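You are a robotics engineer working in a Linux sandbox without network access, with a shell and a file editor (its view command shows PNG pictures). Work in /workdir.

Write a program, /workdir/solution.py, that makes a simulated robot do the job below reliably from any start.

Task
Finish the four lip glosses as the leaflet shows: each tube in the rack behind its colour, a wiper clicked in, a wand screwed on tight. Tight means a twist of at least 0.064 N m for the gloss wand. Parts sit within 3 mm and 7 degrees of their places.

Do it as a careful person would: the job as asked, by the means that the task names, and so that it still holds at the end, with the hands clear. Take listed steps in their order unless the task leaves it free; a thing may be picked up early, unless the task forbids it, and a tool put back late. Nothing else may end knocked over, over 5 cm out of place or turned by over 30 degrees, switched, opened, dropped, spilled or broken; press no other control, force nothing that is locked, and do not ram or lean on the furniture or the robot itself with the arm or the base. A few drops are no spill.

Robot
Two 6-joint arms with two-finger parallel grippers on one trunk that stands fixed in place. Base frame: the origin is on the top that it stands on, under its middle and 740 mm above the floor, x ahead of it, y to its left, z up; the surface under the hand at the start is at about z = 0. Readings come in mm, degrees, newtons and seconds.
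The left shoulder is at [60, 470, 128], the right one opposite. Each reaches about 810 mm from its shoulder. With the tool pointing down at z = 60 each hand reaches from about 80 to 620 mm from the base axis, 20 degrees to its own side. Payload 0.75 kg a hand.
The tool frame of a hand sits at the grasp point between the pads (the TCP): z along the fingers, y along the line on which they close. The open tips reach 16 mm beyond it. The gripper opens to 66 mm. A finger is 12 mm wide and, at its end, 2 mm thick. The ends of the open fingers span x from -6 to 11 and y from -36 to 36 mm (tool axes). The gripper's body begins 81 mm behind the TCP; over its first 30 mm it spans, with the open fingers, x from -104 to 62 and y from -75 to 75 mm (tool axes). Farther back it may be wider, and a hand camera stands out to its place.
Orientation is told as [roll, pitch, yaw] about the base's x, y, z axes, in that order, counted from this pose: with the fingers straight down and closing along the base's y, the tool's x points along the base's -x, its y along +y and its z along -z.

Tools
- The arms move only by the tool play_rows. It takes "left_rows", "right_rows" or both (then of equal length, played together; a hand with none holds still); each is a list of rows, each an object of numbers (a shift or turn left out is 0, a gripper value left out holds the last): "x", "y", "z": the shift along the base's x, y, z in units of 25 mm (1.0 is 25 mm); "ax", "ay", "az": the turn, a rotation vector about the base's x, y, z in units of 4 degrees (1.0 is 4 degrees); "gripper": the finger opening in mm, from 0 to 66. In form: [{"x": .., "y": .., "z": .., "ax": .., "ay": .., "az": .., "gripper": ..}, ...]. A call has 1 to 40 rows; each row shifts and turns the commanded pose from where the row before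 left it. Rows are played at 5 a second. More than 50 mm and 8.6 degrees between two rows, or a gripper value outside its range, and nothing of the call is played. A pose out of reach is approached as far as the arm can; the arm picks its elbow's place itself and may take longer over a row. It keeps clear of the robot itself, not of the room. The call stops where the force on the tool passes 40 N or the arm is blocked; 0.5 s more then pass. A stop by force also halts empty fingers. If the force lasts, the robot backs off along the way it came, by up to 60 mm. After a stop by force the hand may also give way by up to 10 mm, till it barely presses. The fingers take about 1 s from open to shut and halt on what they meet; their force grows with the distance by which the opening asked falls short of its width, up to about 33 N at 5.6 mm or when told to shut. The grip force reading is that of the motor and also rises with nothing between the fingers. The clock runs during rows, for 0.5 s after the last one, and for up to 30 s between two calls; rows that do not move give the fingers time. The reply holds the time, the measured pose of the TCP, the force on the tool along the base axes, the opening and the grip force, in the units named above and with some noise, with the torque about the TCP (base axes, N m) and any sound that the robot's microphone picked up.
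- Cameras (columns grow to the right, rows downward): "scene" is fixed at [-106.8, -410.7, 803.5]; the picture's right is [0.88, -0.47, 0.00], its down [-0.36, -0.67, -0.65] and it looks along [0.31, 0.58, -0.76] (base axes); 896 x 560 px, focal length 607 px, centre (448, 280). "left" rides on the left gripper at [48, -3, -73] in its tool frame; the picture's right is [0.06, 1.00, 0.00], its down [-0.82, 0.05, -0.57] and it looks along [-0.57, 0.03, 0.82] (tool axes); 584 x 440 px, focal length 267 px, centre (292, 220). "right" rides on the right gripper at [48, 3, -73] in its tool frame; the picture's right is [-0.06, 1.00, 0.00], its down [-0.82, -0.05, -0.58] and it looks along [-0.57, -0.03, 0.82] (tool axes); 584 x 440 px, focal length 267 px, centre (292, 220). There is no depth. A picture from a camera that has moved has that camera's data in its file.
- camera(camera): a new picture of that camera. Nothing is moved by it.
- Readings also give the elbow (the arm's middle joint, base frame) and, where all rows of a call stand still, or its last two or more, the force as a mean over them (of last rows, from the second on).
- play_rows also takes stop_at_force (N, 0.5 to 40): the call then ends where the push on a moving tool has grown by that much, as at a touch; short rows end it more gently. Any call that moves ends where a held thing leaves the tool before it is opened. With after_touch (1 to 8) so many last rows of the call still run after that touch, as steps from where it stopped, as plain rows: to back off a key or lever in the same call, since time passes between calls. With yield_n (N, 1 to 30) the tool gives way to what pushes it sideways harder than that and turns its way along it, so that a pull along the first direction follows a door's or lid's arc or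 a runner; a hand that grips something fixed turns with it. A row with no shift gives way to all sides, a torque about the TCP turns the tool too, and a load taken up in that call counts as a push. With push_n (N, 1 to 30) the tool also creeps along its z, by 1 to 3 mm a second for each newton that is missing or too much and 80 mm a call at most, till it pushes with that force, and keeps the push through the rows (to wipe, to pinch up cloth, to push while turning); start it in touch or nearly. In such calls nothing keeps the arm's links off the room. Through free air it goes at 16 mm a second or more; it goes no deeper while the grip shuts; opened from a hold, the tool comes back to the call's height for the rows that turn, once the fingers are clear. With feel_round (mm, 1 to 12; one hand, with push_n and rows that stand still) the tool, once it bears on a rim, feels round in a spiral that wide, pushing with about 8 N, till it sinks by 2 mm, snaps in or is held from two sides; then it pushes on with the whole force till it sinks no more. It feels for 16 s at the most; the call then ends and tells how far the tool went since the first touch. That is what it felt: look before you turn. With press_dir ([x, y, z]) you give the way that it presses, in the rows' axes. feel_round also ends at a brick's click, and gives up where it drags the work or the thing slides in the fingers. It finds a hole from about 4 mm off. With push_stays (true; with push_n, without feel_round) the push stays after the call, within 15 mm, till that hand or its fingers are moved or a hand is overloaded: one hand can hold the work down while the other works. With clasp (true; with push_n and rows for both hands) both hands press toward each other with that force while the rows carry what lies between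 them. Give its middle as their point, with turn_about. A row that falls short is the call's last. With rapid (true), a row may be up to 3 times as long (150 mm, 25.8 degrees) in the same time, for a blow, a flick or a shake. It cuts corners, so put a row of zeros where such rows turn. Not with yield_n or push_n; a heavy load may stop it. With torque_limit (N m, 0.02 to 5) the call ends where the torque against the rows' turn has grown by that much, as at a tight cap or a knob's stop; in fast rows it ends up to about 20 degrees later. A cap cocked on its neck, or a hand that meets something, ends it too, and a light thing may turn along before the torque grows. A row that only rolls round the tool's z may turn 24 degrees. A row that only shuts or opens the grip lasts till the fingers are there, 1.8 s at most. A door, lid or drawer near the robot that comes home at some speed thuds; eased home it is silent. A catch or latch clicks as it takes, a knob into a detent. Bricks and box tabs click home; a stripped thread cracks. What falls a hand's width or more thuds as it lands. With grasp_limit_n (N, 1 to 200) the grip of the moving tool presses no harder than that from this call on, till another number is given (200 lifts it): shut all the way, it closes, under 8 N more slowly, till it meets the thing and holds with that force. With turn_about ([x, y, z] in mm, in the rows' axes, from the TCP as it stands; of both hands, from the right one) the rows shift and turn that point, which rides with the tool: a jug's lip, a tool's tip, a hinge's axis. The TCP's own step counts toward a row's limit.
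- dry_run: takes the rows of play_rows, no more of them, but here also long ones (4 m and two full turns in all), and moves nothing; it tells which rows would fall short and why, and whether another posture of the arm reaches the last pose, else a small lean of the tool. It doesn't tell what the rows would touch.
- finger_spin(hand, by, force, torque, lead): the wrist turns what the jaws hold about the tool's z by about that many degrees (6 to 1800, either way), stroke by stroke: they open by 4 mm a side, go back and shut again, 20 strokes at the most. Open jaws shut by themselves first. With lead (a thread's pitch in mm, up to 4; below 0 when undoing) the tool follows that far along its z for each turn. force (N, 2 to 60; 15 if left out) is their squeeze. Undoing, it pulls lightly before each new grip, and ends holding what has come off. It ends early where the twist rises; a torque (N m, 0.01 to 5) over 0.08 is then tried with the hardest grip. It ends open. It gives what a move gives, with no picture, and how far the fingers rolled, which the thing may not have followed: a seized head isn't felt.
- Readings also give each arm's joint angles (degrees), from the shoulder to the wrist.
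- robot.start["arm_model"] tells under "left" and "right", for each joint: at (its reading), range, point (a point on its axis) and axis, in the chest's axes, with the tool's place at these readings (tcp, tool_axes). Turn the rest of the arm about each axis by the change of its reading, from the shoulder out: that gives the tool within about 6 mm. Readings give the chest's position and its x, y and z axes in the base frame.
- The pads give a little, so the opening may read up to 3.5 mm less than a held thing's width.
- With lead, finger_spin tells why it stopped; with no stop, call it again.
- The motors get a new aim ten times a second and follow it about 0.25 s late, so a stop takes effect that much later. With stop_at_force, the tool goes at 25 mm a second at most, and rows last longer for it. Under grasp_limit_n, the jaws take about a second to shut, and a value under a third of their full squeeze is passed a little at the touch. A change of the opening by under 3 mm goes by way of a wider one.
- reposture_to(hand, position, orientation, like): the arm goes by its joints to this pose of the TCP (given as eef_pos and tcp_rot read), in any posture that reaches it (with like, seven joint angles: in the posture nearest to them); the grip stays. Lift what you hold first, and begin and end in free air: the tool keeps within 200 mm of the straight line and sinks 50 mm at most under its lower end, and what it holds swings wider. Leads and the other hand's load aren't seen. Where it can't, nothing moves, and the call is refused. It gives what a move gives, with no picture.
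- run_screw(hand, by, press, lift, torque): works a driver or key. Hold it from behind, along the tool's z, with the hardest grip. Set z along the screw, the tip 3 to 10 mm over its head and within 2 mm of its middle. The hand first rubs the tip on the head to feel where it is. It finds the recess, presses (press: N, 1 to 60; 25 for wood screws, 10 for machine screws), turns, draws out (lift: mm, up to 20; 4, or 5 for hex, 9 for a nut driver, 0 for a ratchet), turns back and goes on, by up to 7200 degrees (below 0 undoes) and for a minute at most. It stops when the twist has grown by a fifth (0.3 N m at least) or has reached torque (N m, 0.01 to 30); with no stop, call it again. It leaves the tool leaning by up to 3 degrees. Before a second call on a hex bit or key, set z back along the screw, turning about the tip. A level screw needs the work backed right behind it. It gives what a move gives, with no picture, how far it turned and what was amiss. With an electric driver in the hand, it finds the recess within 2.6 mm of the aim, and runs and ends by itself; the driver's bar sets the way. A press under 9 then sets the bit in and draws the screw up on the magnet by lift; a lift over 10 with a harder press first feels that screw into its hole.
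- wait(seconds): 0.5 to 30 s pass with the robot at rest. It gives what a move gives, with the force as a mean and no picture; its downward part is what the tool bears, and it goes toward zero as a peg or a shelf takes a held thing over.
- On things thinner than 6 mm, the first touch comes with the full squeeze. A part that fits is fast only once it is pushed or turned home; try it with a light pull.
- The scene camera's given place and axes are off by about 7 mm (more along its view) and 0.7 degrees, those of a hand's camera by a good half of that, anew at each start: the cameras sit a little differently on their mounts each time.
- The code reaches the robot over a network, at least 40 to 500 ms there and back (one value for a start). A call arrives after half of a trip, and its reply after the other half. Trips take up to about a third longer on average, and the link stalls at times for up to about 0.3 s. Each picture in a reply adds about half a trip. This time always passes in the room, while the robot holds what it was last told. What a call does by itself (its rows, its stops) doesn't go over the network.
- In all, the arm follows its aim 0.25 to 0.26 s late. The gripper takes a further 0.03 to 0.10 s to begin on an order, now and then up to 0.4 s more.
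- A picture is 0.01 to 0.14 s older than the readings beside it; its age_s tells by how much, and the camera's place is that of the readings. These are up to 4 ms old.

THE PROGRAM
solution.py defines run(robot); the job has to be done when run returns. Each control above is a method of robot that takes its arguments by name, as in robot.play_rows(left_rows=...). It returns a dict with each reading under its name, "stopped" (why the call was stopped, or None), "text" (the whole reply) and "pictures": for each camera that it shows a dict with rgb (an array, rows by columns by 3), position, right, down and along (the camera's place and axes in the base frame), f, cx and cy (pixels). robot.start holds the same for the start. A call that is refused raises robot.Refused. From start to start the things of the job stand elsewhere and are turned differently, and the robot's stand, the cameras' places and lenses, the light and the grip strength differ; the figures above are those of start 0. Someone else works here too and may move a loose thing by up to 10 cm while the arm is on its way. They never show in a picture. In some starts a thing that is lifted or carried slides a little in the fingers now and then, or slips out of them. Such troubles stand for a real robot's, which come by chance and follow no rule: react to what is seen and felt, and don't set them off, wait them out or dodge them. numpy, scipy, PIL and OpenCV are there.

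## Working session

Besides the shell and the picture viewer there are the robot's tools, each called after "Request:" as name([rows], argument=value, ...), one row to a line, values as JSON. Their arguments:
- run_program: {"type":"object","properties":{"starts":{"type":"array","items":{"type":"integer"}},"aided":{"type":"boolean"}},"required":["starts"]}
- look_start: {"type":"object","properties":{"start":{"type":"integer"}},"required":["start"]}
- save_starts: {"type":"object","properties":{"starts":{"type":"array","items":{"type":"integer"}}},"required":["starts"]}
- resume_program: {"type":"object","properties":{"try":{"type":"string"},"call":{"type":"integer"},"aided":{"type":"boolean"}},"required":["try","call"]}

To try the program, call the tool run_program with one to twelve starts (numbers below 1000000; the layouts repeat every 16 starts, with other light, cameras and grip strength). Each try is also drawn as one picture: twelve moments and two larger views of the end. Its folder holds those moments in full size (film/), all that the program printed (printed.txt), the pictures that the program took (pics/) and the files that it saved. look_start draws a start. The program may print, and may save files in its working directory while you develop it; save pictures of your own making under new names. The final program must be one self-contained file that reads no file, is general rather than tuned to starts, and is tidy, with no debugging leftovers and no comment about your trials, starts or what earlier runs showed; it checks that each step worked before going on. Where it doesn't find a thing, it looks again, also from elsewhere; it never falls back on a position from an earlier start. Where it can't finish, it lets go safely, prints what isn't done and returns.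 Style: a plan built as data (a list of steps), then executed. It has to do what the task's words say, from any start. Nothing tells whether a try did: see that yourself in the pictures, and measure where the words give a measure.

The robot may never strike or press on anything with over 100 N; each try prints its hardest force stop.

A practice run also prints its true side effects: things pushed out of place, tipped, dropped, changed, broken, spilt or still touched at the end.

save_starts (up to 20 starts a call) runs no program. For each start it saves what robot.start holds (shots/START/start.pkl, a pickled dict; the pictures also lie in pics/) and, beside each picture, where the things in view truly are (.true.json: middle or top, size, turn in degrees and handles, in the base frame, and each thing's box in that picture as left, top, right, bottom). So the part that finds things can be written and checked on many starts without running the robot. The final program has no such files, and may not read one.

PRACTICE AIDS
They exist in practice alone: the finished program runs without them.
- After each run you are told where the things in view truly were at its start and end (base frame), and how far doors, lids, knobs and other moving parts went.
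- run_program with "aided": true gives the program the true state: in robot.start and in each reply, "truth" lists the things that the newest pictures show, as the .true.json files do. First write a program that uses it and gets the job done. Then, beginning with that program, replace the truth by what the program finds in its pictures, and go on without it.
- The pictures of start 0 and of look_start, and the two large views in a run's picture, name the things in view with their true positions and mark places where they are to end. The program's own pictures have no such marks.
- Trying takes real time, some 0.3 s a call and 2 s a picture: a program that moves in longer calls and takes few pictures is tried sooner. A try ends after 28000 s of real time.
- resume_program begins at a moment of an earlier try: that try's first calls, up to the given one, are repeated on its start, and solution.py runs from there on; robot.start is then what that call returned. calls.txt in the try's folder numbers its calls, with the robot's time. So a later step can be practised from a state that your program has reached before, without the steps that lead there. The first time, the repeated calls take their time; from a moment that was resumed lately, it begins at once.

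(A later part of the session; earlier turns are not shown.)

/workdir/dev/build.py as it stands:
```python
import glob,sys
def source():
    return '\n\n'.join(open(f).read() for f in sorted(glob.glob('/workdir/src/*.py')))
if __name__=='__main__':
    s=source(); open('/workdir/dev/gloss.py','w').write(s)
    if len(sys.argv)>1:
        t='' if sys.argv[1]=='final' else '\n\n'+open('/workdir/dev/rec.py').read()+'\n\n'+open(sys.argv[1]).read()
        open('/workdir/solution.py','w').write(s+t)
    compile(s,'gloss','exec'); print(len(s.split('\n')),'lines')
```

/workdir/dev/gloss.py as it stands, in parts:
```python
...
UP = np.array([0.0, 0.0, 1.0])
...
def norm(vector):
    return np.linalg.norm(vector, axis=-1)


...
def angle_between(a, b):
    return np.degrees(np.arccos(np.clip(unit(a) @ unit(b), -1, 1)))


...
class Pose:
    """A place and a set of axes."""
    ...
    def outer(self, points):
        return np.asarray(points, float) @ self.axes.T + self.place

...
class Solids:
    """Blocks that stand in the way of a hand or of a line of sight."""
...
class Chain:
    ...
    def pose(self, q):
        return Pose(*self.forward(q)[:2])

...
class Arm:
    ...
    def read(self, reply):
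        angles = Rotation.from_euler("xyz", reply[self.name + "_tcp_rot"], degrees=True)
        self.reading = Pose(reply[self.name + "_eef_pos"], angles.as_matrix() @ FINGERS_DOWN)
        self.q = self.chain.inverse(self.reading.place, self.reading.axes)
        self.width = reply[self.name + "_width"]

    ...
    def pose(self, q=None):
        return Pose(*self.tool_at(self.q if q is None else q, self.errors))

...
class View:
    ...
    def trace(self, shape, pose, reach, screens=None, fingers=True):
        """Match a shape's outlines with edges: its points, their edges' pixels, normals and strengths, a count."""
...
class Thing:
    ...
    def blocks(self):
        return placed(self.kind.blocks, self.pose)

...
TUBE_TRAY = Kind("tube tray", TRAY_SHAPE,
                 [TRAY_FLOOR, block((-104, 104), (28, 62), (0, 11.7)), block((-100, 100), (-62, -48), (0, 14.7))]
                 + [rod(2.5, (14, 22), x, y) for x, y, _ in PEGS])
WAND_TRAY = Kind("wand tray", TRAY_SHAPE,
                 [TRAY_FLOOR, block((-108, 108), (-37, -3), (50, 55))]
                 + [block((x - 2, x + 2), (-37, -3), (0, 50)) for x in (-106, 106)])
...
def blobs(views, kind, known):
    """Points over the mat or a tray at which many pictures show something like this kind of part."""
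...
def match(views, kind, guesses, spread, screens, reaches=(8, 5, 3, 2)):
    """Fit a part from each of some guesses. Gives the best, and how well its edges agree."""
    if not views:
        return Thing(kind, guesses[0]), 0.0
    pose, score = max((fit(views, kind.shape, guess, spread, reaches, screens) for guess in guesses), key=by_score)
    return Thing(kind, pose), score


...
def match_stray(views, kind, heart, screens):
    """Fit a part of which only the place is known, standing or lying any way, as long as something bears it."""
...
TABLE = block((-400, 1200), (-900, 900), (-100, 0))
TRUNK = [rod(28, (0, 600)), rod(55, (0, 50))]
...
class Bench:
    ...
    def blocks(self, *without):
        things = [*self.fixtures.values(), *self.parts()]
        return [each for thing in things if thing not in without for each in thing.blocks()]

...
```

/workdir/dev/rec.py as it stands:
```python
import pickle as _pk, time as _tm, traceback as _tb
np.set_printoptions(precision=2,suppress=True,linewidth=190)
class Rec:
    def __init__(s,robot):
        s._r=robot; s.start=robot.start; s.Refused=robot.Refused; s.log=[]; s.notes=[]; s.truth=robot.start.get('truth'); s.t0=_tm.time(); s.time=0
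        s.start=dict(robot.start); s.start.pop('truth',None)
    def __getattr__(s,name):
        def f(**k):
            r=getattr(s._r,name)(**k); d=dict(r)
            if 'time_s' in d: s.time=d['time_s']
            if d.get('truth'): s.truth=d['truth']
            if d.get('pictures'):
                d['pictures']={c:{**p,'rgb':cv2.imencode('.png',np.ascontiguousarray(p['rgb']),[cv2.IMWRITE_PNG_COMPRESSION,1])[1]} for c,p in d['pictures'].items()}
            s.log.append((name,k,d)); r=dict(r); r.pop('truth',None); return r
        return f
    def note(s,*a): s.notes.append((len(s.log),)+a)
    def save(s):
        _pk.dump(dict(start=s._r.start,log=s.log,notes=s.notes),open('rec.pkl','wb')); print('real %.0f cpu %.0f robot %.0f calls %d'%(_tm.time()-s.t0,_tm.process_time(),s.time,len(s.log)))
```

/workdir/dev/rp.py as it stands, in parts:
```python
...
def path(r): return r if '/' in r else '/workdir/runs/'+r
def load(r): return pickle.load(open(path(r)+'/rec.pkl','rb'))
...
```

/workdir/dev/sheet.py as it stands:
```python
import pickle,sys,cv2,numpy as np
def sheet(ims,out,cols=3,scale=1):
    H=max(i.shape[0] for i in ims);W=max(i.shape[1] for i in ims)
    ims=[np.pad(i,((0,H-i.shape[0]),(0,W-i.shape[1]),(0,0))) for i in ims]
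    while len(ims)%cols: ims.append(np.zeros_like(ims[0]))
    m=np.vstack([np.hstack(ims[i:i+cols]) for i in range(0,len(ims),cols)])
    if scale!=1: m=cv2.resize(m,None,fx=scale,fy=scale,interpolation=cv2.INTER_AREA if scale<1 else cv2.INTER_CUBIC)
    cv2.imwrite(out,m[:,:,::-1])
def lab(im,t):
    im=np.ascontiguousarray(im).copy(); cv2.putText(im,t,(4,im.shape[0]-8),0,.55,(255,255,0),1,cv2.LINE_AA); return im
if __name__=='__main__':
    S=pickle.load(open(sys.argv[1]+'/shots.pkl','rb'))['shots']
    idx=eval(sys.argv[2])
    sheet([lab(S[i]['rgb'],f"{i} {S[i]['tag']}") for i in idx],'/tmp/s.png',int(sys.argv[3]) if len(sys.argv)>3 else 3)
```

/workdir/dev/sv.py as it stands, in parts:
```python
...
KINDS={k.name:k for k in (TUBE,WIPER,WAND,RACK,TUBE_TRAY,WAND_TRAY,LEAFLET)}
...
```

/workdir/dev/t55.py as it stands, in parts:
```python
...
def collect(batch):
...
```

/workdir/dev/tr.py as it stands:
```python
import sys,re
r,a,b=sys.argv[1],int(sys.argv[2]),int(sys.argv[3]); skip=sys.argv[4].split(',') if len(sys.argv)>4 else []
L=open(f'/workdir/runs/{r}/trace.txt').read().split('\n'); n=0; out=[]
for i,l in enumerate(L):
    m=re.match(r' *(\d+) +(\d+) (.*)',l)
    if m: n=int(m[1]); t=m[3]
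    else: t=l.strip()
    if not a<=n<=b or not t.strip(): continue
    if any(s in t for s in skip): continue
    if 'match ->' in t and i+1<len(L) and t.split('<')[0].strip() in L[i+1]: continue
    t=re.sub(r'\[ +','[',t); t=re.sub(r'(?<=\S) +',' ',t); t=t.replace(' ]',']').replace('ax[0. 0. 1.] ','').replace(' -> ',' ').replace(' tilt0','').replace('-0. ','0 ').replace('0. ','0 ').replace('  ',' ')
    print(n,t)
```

```bash
cd /workdir/dev; export OMP_NUM_THREADS=1; cat rp.py | head -60; python - <<'EOF'
from rp import *
D=load('020_start71')
for i in range(178,192):
    name,k,d=D['log'][i]
    rows=k.get('left_rows')
    print(i+1,name,len(rows) if rows else '', d.get('left_eef_pos'),d.get('left_tcp_rot'),d.get('left_contact_force'),d.get('left_ft_torque'),d.get('left_joint angles'),d.get('left_width'))
T=D['log'][181][2].get('truth')
for t in T: print(t['name'],t['centre'],t.get('tilt'),t.get('size'))
EOF
python tr.py 020_start71 189 290 match_stray,settle | cut -c1-200
```

```text
import pickle,glob,sys
import gloss
from gloss import *
from sheet import sheet,lab
np.set_printoptions(precision=2,suppress=True,linewidth=190)
def path(r): return r if '/' in r else '/workdir/runs/'+r
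def load(r): return pickle.load(open(path(r)+'/rec.pkl','rb'))
def decode(d):
    d=dict(d); d['pictures']={c:{**p,'rgb':cv2.imdecode(p['rgb'],1)} for c,p in d['pictures'].items()}; return d
class Fake:
    def __init__(s,D): s.start=D['start']; s.next=None
    def camera(s,camera): return s.next
def views(r):
    D=load(r); F=Fake(D); A={h:Arm(F,h) for h in('left','right')}; V=[]; tags={n[0]:n[3] for n in D['notes'] if n[1]=='view'}
    for i,(name,k,d) in enumerate(D['log']):
        if name=='camera':
            F.next=decode(d); v=A[k['camera']].look(); v.tag=tags.get(i+1,''); v.truth=d.get('truth',[]); v.i=i; V.append(v)
        elif 'left_eef_pos' in d:
            for a in A.values(): a.read(d)
    return A,V,D
def u8(v): return np.clip(v.rgb*1.15,0,255).astype('u1')
def zoom(v,P,k=4,w=70,dots=(),raw=False):
    c=v.pixels(np.array(P,float)); x,y=(c-w).round().astype(int)
    im=cv2.warpAffine(u8(v),np.array([[k,0,-x*k+(k-1)/2],[0,k,-y*k+(k-1)/2]],float),(2*w*k,2*w*k),flags=cv2.INTER_CUBIC)
    for px,col in dots:
        for u in np.atleast_2d(px):
            q=((u-[x,y])*k+(k-1)/2)
            if np.abs(q).max()<5000: cv2.circle(im,tuple(q.round().astype(int).tolist()),1,col,-1)
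    return im
def outl(v,shape,pose): return np.vstack([v.pixels(v.outline(pose.outer(s[0]))[0]) for s in shape])
def things(V,name):
    T=[]
    for v in V:
        for t in v.truth:
            if name in t['name'] and not any(norm(np.array(u['centre'])-t['centre'])<8 for u in T): T.append(t)
    return T
def tpose(t): return Pose([t['centre'][0],t['centre'][1],0],about_z(t['yaw']))
179 play_rows 18 [228.7, 403.7, 131.1] [-0.3, 0.9, -80.3] [3.6, -3.3, 1.9] [-0.06, -0.05, 0.14] [22.1, -31.1, 0.0, 137.5, -0.6, 74.3, -58.1] 66.0
180 camera  None None None None None None
181 play_rows 8 [228.2, 405.8, 41.1] [-0.7, 2.4, -80.5] [0.8, -0.1, 4.0] [-0.01, 0.13, 0.0] [22.7, -19.9, 0.0, 149.1, -2.2, 52.7, -56.4] 25.5
182 camera  None None None None None None
183 play_rows 3 [230.5, 407.0, 43.0] [0.2, 2.3, -81.1] [2.1, -1.7, -1.4] [0.03, 0.13, 0.13] [22.6, -20.5, 0.0, 149.2, -2.7, 52.4, -56.9] 25.5
184 play_rows 4 [230.2, 407.1, 31.1] [-0.6, 2.5, -81.6] [0.3, -1.1, 3.5] [0.11, 0.06, -0.01] [22.3, -17.8, 0.0, 150.0, -2.5, 49.7, -57.7] 25.5
185 play_rows 4 [230.6, 407.3, 23.0] [-0.5, 2.6, -80.9] [-1.7, -1.1, 13.0] [0.18, 0.38, -0.03] [22.2, -16.2, 0.0, 150.6, -2.7, 47.4, -56.9] 26.1
186 play_rows 3 [230.7, 407.3, 22.8] [-0.5, 2.6, -80.8] [-7.5, 1.6, 23.8] [0.26, 0.44, 0.07] [22.2, -16.1, 0.0, 150.6, -2.7, 47.3, -56.7] 26.3
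187 play_rows 3 [230.8, 407.3, 22.7] [-0.5, 2.6, -80.9] [-8.6, 2.0, 28.1] [0.36, 0.72, 0.08] [22.2, -16.1, 0.0, 150.6, -2.7, 47.3, -56.8] 26.3
188 play_rows 3 [231.1, 407.2, 22.5] [-0.7, 2.6, -81.2] [-13.4, 2.8, 34.4] [0.37, 0.46, -0.05] [22.2, -15.8, 0.0, 150.5, -2.6, 47.4, -57.2] 27.1
189 play_rows 3 [232.7, 407.7, 23.2] [-0.4, 2.6, -81.1] [-0.5, 0.3, 3.4] [0.13, 0.05, -0.04] [22.1, -15.9, 0.0, 150.4, -2.8, 47.3, -57.1] 29.7
190 play_rows 7 [230.7, 404.7, 126.2] [-0.9, 1.7, -82.6] [-0.4, 1.3, -4.7] [0.02, -0.12, 0.03] [22.0, -29.7, 0.0, 137.6, -1.1, 73.7, -60.2] 26.7
191 play_rows 9 [251.3, 368.2, 264.1] [-3.5, 21.2, -89.6] [-3.1, 4.0, -4.3] [-0.15, -0.05, -0.09] [40.4, -17.1, 0.0, 103.7, -14.3, 109.7, -51.5] 65.5
192 camera  None None None None None None
filling rack [269.0, 8.0, 14.0] 0 [208.0, 62.0, 27.0]
pink gloss tube [280.0, 85.0, 35.0] 0 [22.0, 22.0, 59.0]
orange gloss tube [279.0, 33.0, 35.0] 0 [22.0, 22.0, 59.0]
red gloss tube [278.0, -18.0, 35.0] 0 [22.0, 22.0, 59.0]
purple gloss tube [275.0, -70.0, 35.0] 0 [22.0, 22.0, 59.0]
white wiper [236.0, 410.0, 12.0] 77 [14.0, 14.0, 12.0]
gloss wand [270.0, -186.0, 52.0] 0 [23.0, 23.0, 78.0]
white wiper [240.0, 330.0, 21.0] 0 [14.0, 14.0, 12.0]
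gloss wand [255.0, -242.0, 17.0] 90 [23.0, 23.0, 78.0]
white wiper [247.0, 277.0, 21.0] 0 [14.0, 14.0, 12.0]
gloss wand [265.0, -293.0, 52.0] 0 [23.0, 23.0, 78.0]
white wiper [253.0, 223.0, 21.0] 0 [14.0, 14.0, 12.0]
gloss wand [262.0, -347.0, 52.0] 0 [23.0, 23.0, 78.0]
tube tray [298.0, 310.0, 11.0] 0 [240.0, 240.0, 22.0]
wand tray [286.0, -267.0, 28.0] 0 [240.0, 240.0, 55.0]
189     call left STOP stopped in row 3 (left hand): the force on the tool passed its limit a f[-0.5, 0.3, 3.4] heard None
189   take RAISED Trouble('the left arm was stopped: stopped in row 3 (left hand): the force on the tool passed its limit at 40 N (the readings are from after the stop); the commanded pose is now the 
189  choose_grasp RAISED Trouble('the left arm was stopped: stopped in row 3 (left hand): the force on the tool passed its limit at 40 N (the readings are from after the stop); the commanded pose is n
189 mount RAISED Trouble('the left arm was stopped: stopped in row 3 (left hand): the force on the tool passed its limit at 40 N (the readings are from after the stop); the commanded pose is now the m
189 survey 0
223  examine wand [230.1 -239.4 16.3]
229  examine 3 views, last loose <wand [211.9 -238.5 16.5] ax[-1. 0.06 0.01] err[-4.2 1.3 -0.8] tilt90>
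229  examine wiper [236.9 414.4 9.3]
237  examine 3 views, last loose <wiper [236.5 417.5 13.] ax[-0.02 0.98 0.2] err[0.6 1.6 -0.1] tilt77>
237 survey 
237 <rack [266.9 9. 0.] ax[0 0 1.] err[-2.1 1. -0.5]>
237 <tube tray [297.5 311. 0.] ax[0 0 1.] err[-0.5 1. 2.5]>
237 <wand tray [281.4 -266.3 0.] ax[0 0 1.] err[-4.6 0.7 -14.5]>
237 <leaflet [468.1 -81.9 0.] >
237 <wiper [246.7 277.9 26.3] err[-0.3 0.9 -0.7]>
237 <wiper [240.4 331.5 26.] err[-0.6 1.5 -1.]>
237 <wiper [253. 224.3 26.6] err[-1. 1.3 -0.4]>
237 <wand [266.5 -184.4 90.2] err[-3.5 1.6 -0.8]>
237 <wand [257.6 -346. 90.6] err[-4.4 1. -0.4]>
237 <wand [260.6 -292.2 90.3] err[-4.4 0.8 -0.7]>
237 <wand [211.9 -238.5 16.5] ax[-1. 0.06 0.01] err[-4.2 1.3 -0.8] tilt90> stray
237 <wiper [236.5 417.5 13.] ax[-0.02 0.98 0.2] err[0.6 1.6 -0.1] tilt77> stray
237 [1.81 0.82 -0.98 -4.76 0.37 -0.39 0.19 0.27 0 -1.64 -0.65 3.34 -1.18 -0.16 -0.09 -0.26]
237 [-1.1 0.06 -0.3 2.05 1.39 -0.42 0.12 0.27 0 1.64 2.68 0.57 -1.42 -0.14 -0.18 0.08]
237 mount wiper pink
237  choose_grasp cost 16.7 left <wiper [236.5 417.5 13.] ax[-0.02 0.98 0.2] err[0.6 1.6 -0.1] tilt77> lean 55 spin 15 n1 open 26
237  take cost 16.7 left <wiper [236.5 417.5 13.] ax[-0.02 0.98 0.2] err[0.6 1.6 -0.1] tilt77> lean 55 spin 15 n1 open 26
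239   match view238 <wiper [236. 417.5 12.5] ax[-0.02 0.98 0.2] err[0.1 1.6 -0.7] tilt77> 0.73
241   match view240 <wiper [236.9 417.7 12.] ax[-0.04 0.98 0.19] err[1.2 1.8 -1.2] tilt77> 0.66
245   grip (0, 18): 14.0
246  find_seat left pink
248    match view247 <wiper [147.1 137.4 129.3] ax[-0.02 -0.01 1.] err[4.3 1.4 0.3] tilt9> 0.76
248   check_load P[0.6 1. 13.2][-0.81 -0.01 -0.59]
248   see_rack P[267.3 8.1 0.9][0.01 0 1.]
250    match view249 <wiper [280.7 87. 99.3] ax[-0.02 -0.01 1.] err[3.8 1.1 -1.7] tilt8> 0.78
250   check_load P[0.4 1. 13.4][-0.8 -0.02 -0.6]
250   see_rack None
250   match view249 <tube [279.2 86. 63.3] ax[0.03 0 1.] err[-1.7 0.9 -1.2]> 0.61
250  see_seat P[279.2 86. 68.5][0 0 1.]
257  let_in False off [0.3 0 5.2]
260    match view259 <wiper [281.2 85. 99.4] ax[0 0.02 1.] err[5.2 -0.1 -1.6] tilt10> 0.69
260   check_load P[-0.3 -1. 13.8][-0.79 0 -0.61]
260   see_rack None
260   match view259 <tube [279.1 85.9 63.2] ax[0.03 0 1.] err[-1.7 0.8 -1.3]> 0.58
260  see_seat P[279.1 85.9 68.5][0 0 1.]
270  let_in False off [0.9 -1.9 5.5]
273    match view272 <wiper [277.2 86. 98.7] ax[-0.04 0.01 1.] err[4.4 -0.1 -1.3] tilt9> 0.71
273   check_load P[0 -1. 12.9][-0.77 0.01 -0.64]
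273   see_rack None
273   match view272 <tube [278.8 85.8 63.3] ax[0.02 0 1.] err[-1.8 0.6 -1.2]> 0.60
273  see_seat P[278.8 85.8 68.5][0 0 1.]
281  let_in False off [0.1 -1.8 5.6]
284    match view283 <wiper [279.3 85.4 98.3] ax[0.02 0.01 1.] err[5.2 0.3 -2.7] tilt9> 0.76
284   check_load P[-0.3 -1. 13.9][-0.78 0.02 -0.62]
284   see_rack None
284   match view283 <tube [279.2 86. 63.3] ax[0 0.01 1.] err[-0.8 0.8 -1.2]> 0.60
284  see_seat P[279.2 86. 68.5][0 0 1.]
290  let_in True off [1. -1.3 4.5]
```

```bash
cd /workdir/dev; export OMP_NUM_THREADS=1; python - <<'EOF'
from rp import *
import re
F=[]
for r in sorted(glob.glob('/workdir/runs/020_*')):
    D=load(r); L=open(r+'/trace.txt').read().split('\n')
    for l in L:
        m=re.match(r' *(\d+) +\d+ +settle -> (.*)',l)
        if m:
            i=int(m[1])-1; name,k,d=D['log'][i]
            if name!='play_rows': continue
            h='left' if 'left_rows' in k else 'right'
            miss=np.array(m[2].strip('[]').split(),float)
            F.append((r[-2:],i+1,d[h+'_contact_force'][2],miss[2],norm(miss[:2])))
f=np.array([x[2:] for x in F]); print(len(f),np.percentile(f[:,0],[0,1,5,50,95,99,100]))
for x in F:
    if x[2]>12 or abs(x[3])>3.1: print(x)
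EOF
python tr.py 020_start74 372 445 settle | cut -c1-200
```

```text
706 [-5.2  -4.49 -3.18  0.7   3.6   4.1  11.9 ]
('65', 661, -3.8, np.float64(-4.7), np.float64(1.3152946437965907))
('66', 375, -2.4, np.float64(-3.2), np.float64(1.40356688476182))
('68', 573, -2.3, np.float64(-3.9), np.float64(1.1704699910719625))
378     let_in True off [1.6 0.4 0.3]
379     grip (32.6,): 32.0
380    release <wand [260.6 -79.6 11.9] ax[1. 0 0.] err[8.6 8.5 -0.3] tilt90>
380   examine wand [242.6 -79.6 11.8]
386    match_stray [<wand [244.2 -87.1 37.4] ax[-0.11 -0.03 0.99] err[35.5 2.3 -13.3] tilt90> 0.44]
386   examine 3 views, last loose <wand [250.1 -245.4 91.1] err[4.1 1.6 0.1]>
386  choose_grasp cost 3.4 right <wand [250.1 -245.4 91.1] err[4.1 1.6 0.1]> lean -0 spin 150 n1 open 34
386  take cost 3.4 right <wand [250.1 -245.4 91.1] err[4.1 1.6 0.1]> lean -0 spin 150 n1 open 34
388   match view387 <wand [251.1 -245. 90.7] err[5.1 2. -0.3]> 0.72
390   match view389 <wand [250.7 -245.1 91.9] err[4.7 1.9 0.9]> 0.82
396   grip (0, 200): 22.0
397  find_seat right pink
399    match view398 <wand [191.3 25.4 192.4] ax[0 -0.01 1.] err[6.4 2.7 0.4] tilt1> 0.86
399   check_load P[3.7 0 -8.2][0.01 0 -1.]
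399   see_rack P[270 46.8 -1.8][0 0 1.]
401    match view400 <wand [203.4 6.6 168.5] ax[0.01 0.01 1.] err[6.1 2.2 0.5] tilt1> 0.83
401   check_load P[3.5 0.2 -8.][0.01 0 -1.]
401   see_rack P[270.5 46.4 -2.5][0 0 1.]
401   match view400 <wiper [193.1 25.8 65.9] ax[0 0 1.] err[6.1 1.8 -2.1]> 0.94
401  see_seat P[193.1 25.8 93.4][0 0 1.]
410  let_in False off [0.3 0 25.7]
414    match view413 <wand [202.7 6.1 168.7] ax[0 0 1.] err[5.6 2.2 0.7] tilt1> 0.82
414   check_load P[3.5 0 -7.9][0 0 -1.]
414   see_rack P[270.4 46.3 -2.6][0 0 1.]
414   match view413 <wiper [192.9 25.7 65.8] ax[0 0 1.] err[5.9 1.8 -2.2]> 0.94
414  see_seat P[192.9 25.7 93.3][0 0 1.]
429  let_in False off [0.6 -0.5 25.2]
433    match view432 <wand [203.5 6.8 170.8] err[6.4 1.7 0.8] tilt1> 0.87
433   check_load P[3.5 0 -7.9][0.01 0 -1.]
433   see_rack P[270.8 46.3 -2.4][0 0 1.]
433   match view432 <wiper [193.3 25.8 66.] ax[0 0 1.] err[6.3 1.8 -2.]> 0.93
433  see_seat P[193.3 25.8 93.5][0 0 1.]
445  let_in True off [1.5 0.8 2.9]
```

```bash
cd /workdir/dev; export OMP_NUM_THREADS=1; python tr.py 020_start70 520 575 settle | cut -c1-200
```

```text
526  let_in False off [-0.7 -1. 7.]
529    match view528 <wiper [314.8 1.4 105.5] ax[0 0.01 1.] err[3.8 2.4 -2.5]> 0.68
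529   check_load P[4.5 0 10.7][0.02 0 -1.]
529   see_rack P[293.9 99.2 -1.][0 0 1.]
529   match view528 <tube [303.3 21.5 63.] ax[0 0.01 1.] err[3.4 2.3 -1.5]> 0.61
529  see_seat P[303.3 21.5 67.5][0 0 1.]
534  let_in True off [-0.6 -1.1 1.3]
535   grip (24.8,): 24.9
536  release <wiper [302.2 21.3 68.8] ax[0 0.01 1.] err[2.2 2.2 -0.2]>
538  match view537 <wiper [303.2 21.8 68.5] err[3.2 2.8 -0.5]> 0.93
538 click wiper purple
540  see_rack P[293.9 99. -1.][0 0 1.]
540  match view539 <wiper [303.1 21.6 68.5] err[3.1 2.6 -0.5]> 0.83
545  call left STOP None f[1.8, -3.2, 6.5] heard snap
546 mount wand pink
546  choose_grasp cost 11.6 right <wand [365.3 -293. 11.1] ax[0.98 0.19 -0.02] err[6.1 2.5 -0.1] tilt91> lean 50 spin 0 n1 open 34
546  take cost 11.6 right <wand [365.3 -293. 11.1] ax[0.98 0.19 -0.02] err[6.1 2.5 -0.1] tilt91> lean 50 spin 0 n1 open 34
549   match view548 <wand [364.8 -293.3 11.1] ax[0.98 0.19 -0.02] err[5.5 2.2 -0.] tilt91> 0.71
551   match view550 <wand [365.2 -293. 12.3] ax[0.98 0.2 -0.02] err[6. 2.3 1.2] tilt91> 0.65
554   grip (0, 200): 22.1
555  find_seat right pink
557    match view556 <wand [301.5 176.7 191.] ax[-0.03 -0.05 1.] err[1.6 3.7 0.] tilt1> 0.72
557   check_load P[-11.1 0.2 -0.5][-0.76 0 -0.65]
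557   see_rack None
559    match view558 <wand [304. 179.6 221.1] ax[0.03 0.03 1.] err[0.9 2.2 -0.9] tilt1> 0.66
559   check_load P[-10.8 0.1 -0.5][-0.73 0 -0.68]
559   see_rack None
561    match view560 <wand [279.9 133.7 209.1] ax[-0.13 -0.21 0.97] err[3.8 6.8 -1.7] tilt2> 0.64
561   check_load P[-10.8 -0.2 -0.6][-0.73 -0.01 -0.68]
561   see_rack None
563    match view562 <wand [233.4 55.4 220.3] ax[-0.09 -0.16 0.98] err[3.8 5.7 -1.] tilt2> 0.56
563   check_load P[-10.8 -0.2 -0.6][-0.74 -0.01 -0.68]
563   see_rack None
565    match view564 <wand [193. 76.6 221.3] ax[-0.11 -0.2 0.97] err[3.4 4.3 -1.7] tilt1> 0.55
565   check_load P[-10.9 0 -0.5][-0.74 0 -0.67]
565   see_rack None
567    match view566 <wand [280.1 136.5 220.9] ax[-0.01 -0.04 1.] err[1.6 3. -0.] tilt1> 0.73
567   check_load P[-11. 0 -0.6][-0.76 0 -0.65]
567   see_rack None
569    match view568 <wand [302.4 176.9 221.3] ax[-0.03 -0.07 1.] err[1.7 4.6 0.4]> 0.74
569   check_load P[-10.7 0.1 -0.5][-0.73 0 -0.68]
569   see_rack None
571    match view570 <wand [232.6 55. 210.9] ax[-0.12 -0.23 0.96] err[3.5 6.2 -0.7] tilt2> 0.58
571   check_load P[-10.8 0 -0.5][-0.74 -0.01 -0.67]
571   see_rack None
571  find_seat RAISED Trouble('the rack is not where it was seen')
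571  let_go right
572   grip (0, 200): 22.0
572   set_down right
574     match view573 <wand [271.1 -221.4 193.5] ax[0 0 1.] err[4. 2.6 -0.5] tilt1> 0.82
574    check_load P[-10.8 0.1 0.2][-0.74 -0.01 -0.67]
```

```bash
cd /workdir/dev; export OMP_NUM_THREADS=1; python sv.py 3 0.8 020_start70:556,558,560,562,564,570 020_start74:381,383,385; grep -n "examine wand" ../runs/020_start74/trace.txt; python tr.py 020_start74 340 380 settle | cut -c1-200
```

```text
346  call left STOP None f[-2.5, 2.9, 8.9] heard snap
347 mount wand pink
347   take cost 2.7 right <wand [357.2 -81.3 11.9] ax[1. 0.04 -0.02] err[6.3 1.1 0.7] tilt91> lean 90 spin 0 n1 open 34
350    match view349 <wand [357.5 -81.6 12.1] ax[1. 0.04 -0.02] err[6.5 0.8 0.9] tilt91> 0.84
352    match view351 <wand [357. -81.3 12.4] ax[1. 0.04 -0.02] err[6. 1. 1.2] tilt91> 0.84
363    grip (0, 200): 22.0
364   let_go right
365    grip (0, 200): 22.0
365    set_down right
367      match view366 <wand [264.4 -78.9 119.9] ax[0.99 0 0.11] err[11.6 1. -9.5] tilt90> 0.66
367     check_load P[-16.6 0 10.7][-1. 0 -0.07]
378     let_in True off [1.6 0.4 0.3]
379     grip (32.6,): 32.0
380    release <wand [260.6 -79.6 11.9] ax[1. 0 0.] err[8.6 8.5 -0.3] tilt90>
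380   examine wand [242.6 -79.6 11.8]
```

View /tmp/s.png

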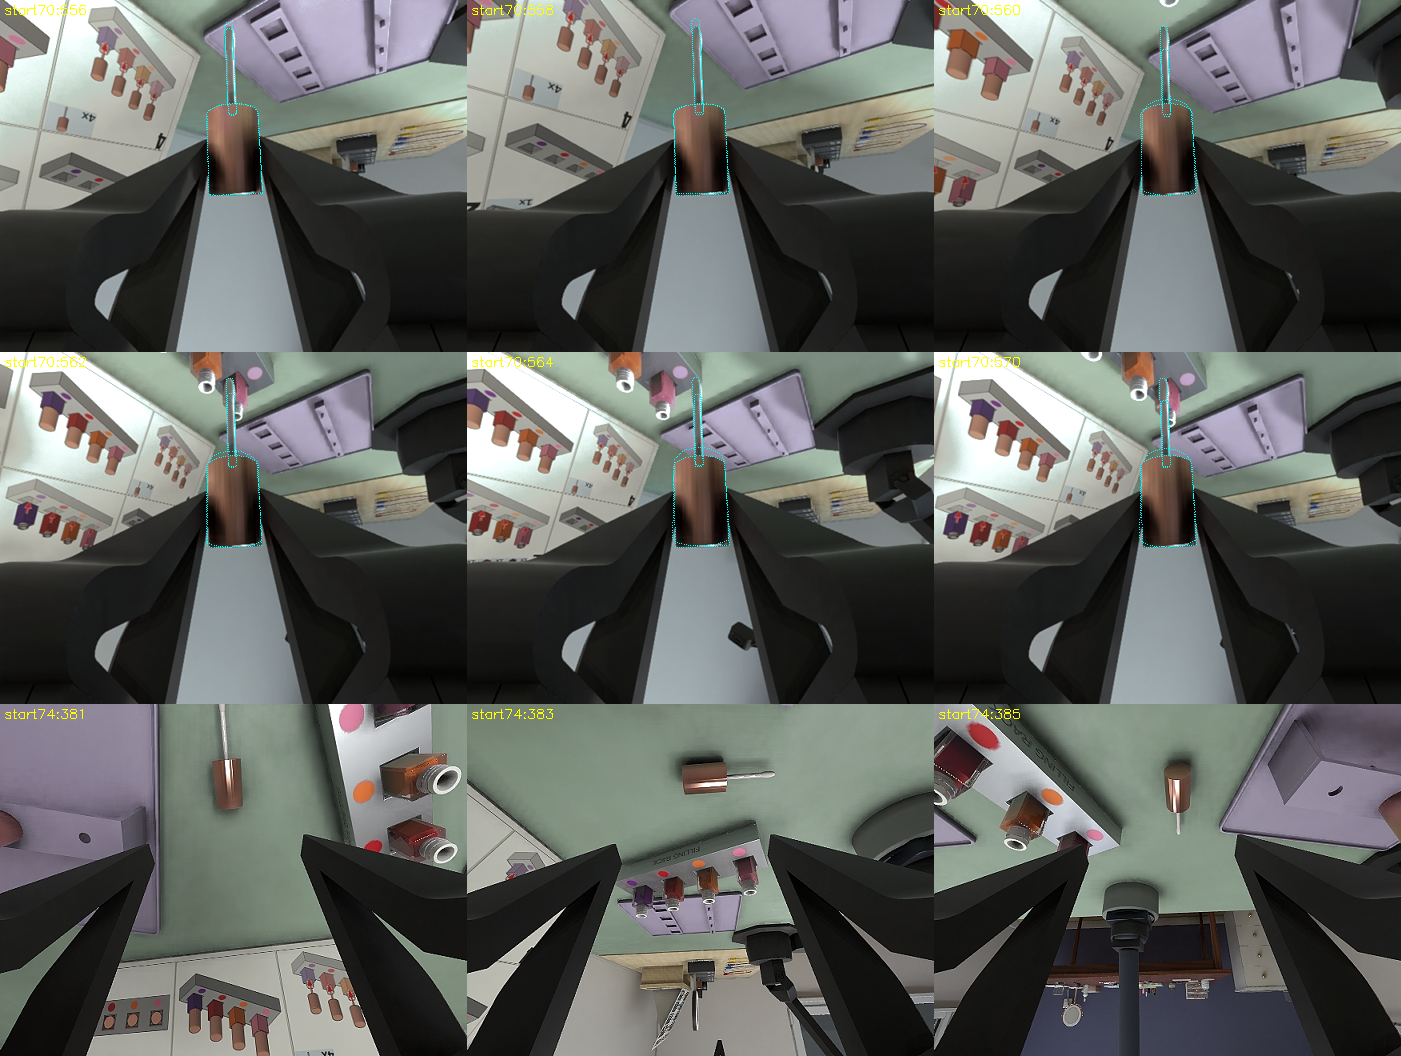

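```bash
cd /workdir/dev; export OMP_NUM_THREADS=1; cat t55.py; cat t56.py | head -30; ls /tmp/*.pkl 2>/dev/null
```

```text
"""examine views of a batch -> /tmp/exam_<batch>.pkl, then test match_stray on them"""
from sv import *
import re,os
def collect(batch):
    out=[]
    for r in sorted(glob.glob(f'/workdir/runs/{batch}_start*')):
        r=r.split('/')[-1]; L=open(path(r)+'/trace.txt').read().split('\n'); V=None
        for l in L:
            m=re.match(r' *(\d+) +\d+ +examine  (\w+) \[(.*)\]',l)
            if m: a,kind,pt=int(m[1]),m[2],np.array([float(x) for x in m[3].split()])
            m=re.match(r' *(\d+) +\d+ +examine -> (\d)',l)
            if m:
                V,D=get(r); b=int(m[1]); vs=[V[i] for i in V if a<=i<b]
                N=[n for n in D['notes'] if n[1]=='bench']; n=min(N,key=lambda n:abs(n[0]-b)+1e4*(n[0]<a))
                T=[(x[0],x[3],x[4]) for x in n[2] if not(x[2] or x[0]==kind and norm(x[3]-pt)<45)]
                for v in vs: v.arm=copy.copy(v.arm); v.arm.robot=None; v.matches=[]; v.rgb=v.rgb.astype(np.float32)
                out.append(dict(r=r,a=a,kind=kind,pt=pt,views=vs,T=T))
        _c.clear()
    return out
from sv import _c
if __name__=='__main__':
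    f=f'/tmp/exam_{sys.argv[1]}.pkl'
    if not os.path.exists(f): pickle.dump(collect(sys.argv[1]),open(f,'wb'))
    for e in pickle.load(open(f,'rb')):
        K=KINDS[e['kind']]; scr=Solids([TABLE,*TRUNK]+[b for n,p,ax in e['T'] for b in Thing(KINDS[n],Pose(p,ax)).blocks()])
        if not e['views']: continue
        th,sc=match_stray(e['views'],K,e['pt'],scr); c=th.pose.outer([0,0,-K.length/2])
        T=[t for v in e['views'] for t in v.truth if K.name in t['name'] and 'tray' not in t['name']]
        t=min(T,key=lambda t:norm(c-t['centre'])) if T else None
        print(e['r'][4:],e['a'],K.name,len(e['views']),'%.2f'%sc,'tilt %.0f az %.0f'%(angle_between(th.pose.axis,UP),heading(th.pose.axis)),*(((c-t['centre']).round(1),t['tilt'],t['yaw']) if t and norm(c-t['centre'])<45 else ['none']))
from t55 import *
E=pickle.load(open(f'/tmp/exam_{sys.argv[1]}.pkl','rb')); rows=[]
for s in sys.argv[2:]:
    k,a=s.split(':'); e=[e for e in E if e['r'].endswith('start'+k) and e['a']==int(a)][0]
    K=KINDS[e['kind']]; scr=Solids([TABLE,*TRUNK]+[b for n,p,ax in e['T'] for b in Thing(KINDS[n],Pose(p,ax)).blocks()])
    th,sc=match_stray(e['views'],K,e['pt'],scr); ims=[]; print(s,'%.2f'%sc,th.pose.place,th.pose.axis,'tint',tint_agrees(e['views'],th))
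    for v in e['views']:
        one,s1=match([v],K,[th.pose],[4,4,4,12,12,0],scr); print('   ',v.i,v.q.round(),'%.2f'%s1,one.pose.place-th.pose.place,one.pose.axis,'tint %.2f'%tint_agrees([v],th))
        ims.append(zoom(v,th.pose.outer([0,0,-K.length/2]),2,90,[(outl(v,K.shape,th.pose)[::3],(0,255,255))]))
    rows.append(np.hstack(ims))
cv2.imwrite('/tmp/s.png',np.vstack(rows)[...,::-1])
/tmp/cal.pkl
/tmp/cal_012_start0.pkl
/tmp/cal_012_start1.pkl
/tmp/cal_012_start11.pkl
/tmp/cal_012_start12.pkl
/tmp/cal_012_start14.pkl
/tmp/cal_012_start2.pkl
/tmp/cal_012_start4.pkl
/tmp/cal_012_start7.pkl
/tmp/cams.pkl
/tmp/exam_019.pkl
/tmp/id.pkl
/tmp/rows.pkl
```

```bash
cd /workdir/dev; export OMP_NUM_THREADS=1; python build.py; cat > t62.py <<'EOF'
from t55 import *
import time
for batch in sys.argv[1:]:
    f=f'/tmp/exam_{batch}.pkl'
    if not os.path.exists(f): pickle.dump(collect(batch),open(f,'wb'))
    for e in pickle.load(open(f,'rb')):
        K=KINDS[e['kind']]; things=[Thing(KINDS[n],Pose(p,ax)) for n,p,ax in e['T']]
        scr=Solids([TABLE,*TRUNK]+[b for t in things for b in t.blocks()])
        known=[b for t in things for b in (t.blocks()[1:] if t.kind is WAND_TRAY else [] if t.kind is TUBE_TRAY else t.blocks())]
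        if not e['views']: continue
        t0=time.time(); P=[p for p in blobs(e['views'],K,known) if norm(p-e['pt'])<40][:1]; dt=time.time()-t0
        out=[]
        for p in [e['pt']]+P:
            th,sc=match_stray(e['views'],K,p,scr); c=th.pose.outer([0,0,-K.length/2])
            T=[t for v in e['views'] for t in v.truth if K.name in t['name'] and 'tray' not in t['name']]
            t=min(T,key=lambda t:norm(c-t['centre'])) if T else None
            out.append('%.2f t%.0f %s'%(sc,angle_between(th.pose.axis,UP),'%s %s'%((c-t['centre']).round(0),t['tilt']) if t and norm(c-t['centre'])<45 else 'none'))
        print(e['r'][9:],e['a'],K.name,'%.1fs'%dt,'d',[round(float(norm(p-e['pt']))) for p in P],' | '.join(out),flush=True)
EOF
(python t62.py 019 > /tmp/a.txt &) ; python t62.py 020; sleep 5; cat /tmp/a.txt
```

```text
1927 lines
65 54 wand 0.5s d [7] 0.71 t91 [-0.  0. -0.] 90 | 0.72 t91 [-0.  0. -0.] 90
65 62 wiper 0.4s d [6] 0.81 t3 [2. 0. 3.] 0 | 0.81 t3 [2. 0. 3.] 0
65 70 wiper 0.5s d [9] 0.58 t73 [ 5. -0.  3.] 72 | 0.59 t80 [4. 0. 4.] 72
65 382 wiper 0.5s d [] 0.62 t68 [2. 2. 3.] 68
65 603 wand 0.5s d [17] 0.79 t91 [-0.  1. -1.] 91 | 0.78 t91 [-0.  1. -1.] 91
66 52 wand 0.5s d [10] 0.67 t6 [-5. -2.  0.] 7 | 0.68 t7 [-5. -2.  0.] 7
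67 51 wand 0.5s d [6] 0.69 t91 [ 4. -0.  1.] 91 | 0.69 t91 [ 4. -0.  1.] 91
67 59 wiper 0.6s d [4] 0.73 t66 [ 5. -0. -0.] 68 | 0.73 t66 [ 5. -0. -0.] 68
68 49 wand 0.6s d [10] 0.66 t90 [-0.  3. -0.] 90 | 0.66 t90 [-0.  3. -0.] 90
68 399 wand 0.6s d [10] 0.78 t91 [-2.  3. -0.] 90 | 0.78 t91 [-2.  3. -0.] 90
68 445 wand 0.5s d [] 0.00 t87 [ -5. -21.   4.] 91
68 453 wand 0.5s d [7] 0.79 t91 [-2.  3.  0.] 91 | 0.79 t91 [-3.  3.  0.] 91
69 52 wand 0.7s d [10] 0.82 t90 [-4.  0. -2.] 90 | 0.80 t90 [-4.  0. -2.] 90
69 466 wand 0.7s d [5] 0.78 t90 [-4.  1. -0.] 90 | 0.79 t90 [-4.  1. -0.] 90
70 188 wand 0.6s d [8] 0.67 t91 [ 6.  2. -0.] 91 | 0.67 t91 [ 6.  2. -0.] 91
70 621 wand 0.7s d [18] 0.77 t0 [4. 3. 0.] 0 | 0.22 t90 [ 2. 17. 38.] 0
71 52 wand 0.6s d [8] 0.81 t90 [-4.  1. -1.] 90 | 0.81 t90 [-4.  1. -1.] 90
71 60 wiper 0.5s d [10] 0.60 t73 [ 1. -1. -2.] 78 | 0.56 t82 [ 1.  4. -0.] 78
71 223 wand 0.6s d [7] 0.82 t90 [-4.  1. -1.] 90 | 0.82 t90 [-4.  1. -1.] 90
71 229 wiper 0.6s d [11] 0.67 t79 [ 1.  2. -0.] 77 | 0.68 t79 [ 1.  2. -0.] 77
72 53 wiper 0.5s d [2] 0.84 t1 [-4. -0.  2.] 0 | 0.85 t1 [-4. -0.  2.] 0
72 254 wiper 0.6s d [] 0.00 t83 none
72 262 wiper 0.6s d [36] 0.87 t2 [-4.  0.  1.] 0 | 0.87 t2 [-4. -0.  1.] 0
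74 52 wand 0.6s d [7] 0.81 t91 [6. 1. 1.] 91 | 0.80 t91 [6. 1. 1.] 91
74 380 wand 0.5s d [9] 0.42 t15 [ 39.   2. -13.] 90 | 0.80 t90 [ 7.  1. -0.] 90
74 549 wand 0.6s d [8] 0.80 t91 [ 6.  2. -0.] 90 | 0.80 t91 [ 6.  2. -0.] 90
75 52 wand 0.5s d [8] 0.78 t91 [ 1. -0. -0.] 91 | 0.78 t91 [ 1. -0. -0.] 91
75 60 wiper 0.5s d [6] 0.91 t2 [ 1. -1. -0.] 0 | 0.91 t2 [ 1. -1. -0.] 0
75 377 wand 0.5s d [8] 0.75 t91 [0. 0. 0.] 91 | 0.75 t91 [0. 0. 0.] 91
77 52 wand 0.6s d [3] 0.79 t92 [ 5. -1. -0.] 91 | 0.79 t92 [ 5. -1. -0.] 91
81 53 wand 0.6s d [6] 0.77 t92 [1. 0. 0.] 90 | 0.77 t92 [1. 0. 0.] 90
81 61 wiper 0.6s d [5] 0.90 t2 [ 4. -0.  0.] 0 | 0.91 t1 [ 4. -0.  0.] 0
81 69 wiper 0.5s d [8] 0.70 t77 [ 6. -1.  2.] 72 | 0.68 t77 [ 6. -0.  2.] 72
81 239 wiper 0.5s d [5] 0.68 t67 [ 2. -0.  0.] 68 | 0.68 t68 [ 2.  0. -0.] 68
81 390 wand 0.7s d [18] 0.77 t91 [-0.  2. -1.] 91 | 0.77 t91 [-0.  2. -1.] 91
48 52 wand 0.7s d [14] 0.79 t4 [-7. -3.  0.] 3 | 0.79 t4 [-7. -3.  0.] 3
48 60 wand 0.5s d [1] 0.78 t92 [-10.  -2.  -0.] 92 | 0.78 t92 [-10.  -2.  -0.] 92
49 53 wand 0.6s d [18] 0.76 t92 [1. 0. 1.] 90 | 0.76 t92 [1. 0. 1.] 90
49 61 wiper 0.6s d [4] 0.90 t2 [ 4. -0.  0.] 0 | 0.90 t1 [ 4. -0.  0.] 0
49 69 wiper 0.6s d [39] 0.73 t72 [ 6. -1.  1.] 72 | 0.90 t0 [ 5. -0.  1.] 0
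49 465 wiper 0.6s d [4] 0.66 t65 [3. 1. 1.] 68 | 0.64 t66 [3. 1. 1.] 68
49 577 wand 0.5s d [5] 0.78 t91 [ 1. -0. -0.] 90 | 0.78 t91 [ 1. -0.  0.] 90
49 584 wand 0.7s d [18] 0.81 t0 [ 0. -0.  2.] 0 | 0.81 t1 [ 1. -0.  2.] 0
49 663 wand 0.7s d [5] 0.78 t91 [ 1. -0. -0.] 90 | 0.78 t92 [ 1. -0.  0.] 90
49 670 wand 0.6s d [18] 0.82 t0 [ 1. -0.  1.] 0 | 0.82 t0 [ 1. -0.  1.] 0
49 739 wand 0.5s d [5] 0.76 t92 [ 1. -0.  0.] 90 | 0.76 t92 [ 1. -0.  0.] 90
49 746 wand 0.5s d [18] 0.75 t1 [ 1. -0.  1.] 0 | 0.75 t1 [ 1. -0.  1.] 0
49 894 wand 0.6s d [18] 0.75 t92 [ 2. -0.  0.] 90 | 0.41 t11 [ -8.  -6. -14.] 90
49 944 wand 0.5s d [6] 0.78 t91 [ 2. -0.  1.] 90 | 0.78 t91 [ 2. -0.  1.] 90
49 951 wand 0.5s d [6] 0.77 t90 [ 2. -0.  0.] 90 | 0.74 t91 [ 2. -0.  1.] 90
49 957 wand 0.6s d [20] 0.32 t76 [-2. 15.  6.] 90 | 0.68 t91 [1. 0. 1.] 90
49 963 wand 0.6s d [36] 0.08 t87 none | 0.06 t7 none
49 1004 wand 0.5s d [7] 0.77 t92 [ 2. -0.  1.] 90 | 0.77 t92 [ 2. -0.  1.] 90
49 1011 wand 0.6s d [24] 0.04 t93 none | 0.07 t3 none
49 1018 wand 0.6s d [28] 0.00 t89 none | 0.04 t103 none
49 1024 wand 0.5s d [32] 0.01 t89 none | 0.19 t7 none
49 1030 wand 0.7s d [23] 0.18 t85 [22. -5. -9.] 0 | 0.31 t109 [ 6. 16. 29.] 90
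49 1037 wand 0.7s d [20] 0.35 t83 [ 0. 11. 21.] 90 | 0.83 t90 [ 1. -0.  0.] 90
49 1079 wand 0.6s d [6] 0.78 t91 [2. 0. 1.] 90 | 0.77 t92 [ 2. -0.  1.] 90
49 1086 wand 0.5s d [19] 0.37 t94 [ 3. 14. 11.] 90 | 0.74 t91 [2. 0. 1.] 90
49 1092 wand 0.6s d [32] 0.16 t93 [ -7. -41.  -6.] 0 | 0.31 t94 [-0.  7. 23.] 90
49 1098 wand 0.6s d [20] 0.03 t74 none | 0.03 t4 none
49 1105 wand 0.6s d [27] 0.00 t90 none | 0.11 t4 none
49 1145 wand 0.6s d [7] 0.76 t92 [ 2. -0.  1.] 90 | 0.75 t92 [ 2. -0.  1.] 90
49 1152 wand 0.5s d [21] 0.05 t89 none | 0.08 t1 none
49 1159 wand 0.7s d [32] 0.29 t12 [-26.  27.  10.] 90 | 0.35 t110 [ 2. 11. 18.] 90
49 1167 wand 0.6s d [22] 0.00 t101 none | 0.11 t80 none
49 1213 wand 0.6s d [9] 0.75 t92 [ 2. -0.  2.] 90 | 0.75 t92 [ 2. -0.  2.] 90
49 1220 wand 0.6s d [16] 0.16 t18 none | 0.05 t10 none
49 1227 wand 0.6s d [34] 0.00 t88 none | 0.25 t89 none
49 1273 wand 0.7s d [6] 0.76 t92 [ 2. -0.  2.] 90 | 0.76 t92 [ 2. -0.  2.] 90
49 1280 wand 0.6s d [20] 0.25 t91 none | 0.08 t95 none
49 1287 wand 0.6s d [33] 0.05 t4 none | 0.04 t3 none
49 1293 wand 0.7s d [25] 0.00 t92 none | 0.06 t105 none
49 1300 wand 0.7s d [30] 0.27 t5 [-25.  23.  10.] 90 | 0.34 t102 [-3.  9. 32.] 90
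49 1308 wand 0.6s d [] 0.00 t95 none
51 51 wand 0.6s d [5] 0.75 t91 [2. 0. 1.] 91 | 0.75 t91 [2. 0. 1.] 91
51 59 wiper 0.4s d [7] 0.62 t66 [ 5. -0. -0.] 68 | 0.62 t66 [ 5. -0. -0.] 68
52 53 wand 0.7s d [9] 0.73 t89 [ 0.  3. -1.] 90 | 0.72 t91 [ 0.  3. -1.] 90
52 472 wand 0.7s d [11] 0.75 t91 [-2.  2. -0.] 90 | 0.75 t91 [-2.  2. -0.] 90
52 518 wand 0.5s d [] 0.00 t90 none
52 526 wand 0.6s d [10] 0.74 t91 [-3.  1.  1.] 91 | 0.74 t91 [-3.  1.  1.] 91
53 52 wand 0.7s d [7] 0.82 t90 [-4.  0. -1.] 90 | 0.82 t90 [-4.  0. -1.] 90
53 611 wand 0.7s d [4] 0.78 t90 [-4.  0. -0.] 90 | 0.78 t90 [-4.  0. -0.] 90
54 52 wand 0.6s d [8] 0.75 t91 [ 7.  2. -0.] 91 | 0.75 t92 [ 7.  2. -0.] 91
54 379 wand 0.6s d [17] 0.78 t1 [5. 2. 1.] 0 | 0.23 t89 [ 5. 20. 40.] 0
55 53 wand 0.6s d [29] 0.02 t93 none | 0.18 t99 none
55 61 wand 0.7s d [5] 0.80 t90 [-3.  1. -1.] 90 | 0.80 t90 [-3.  1. -1.] 90
```

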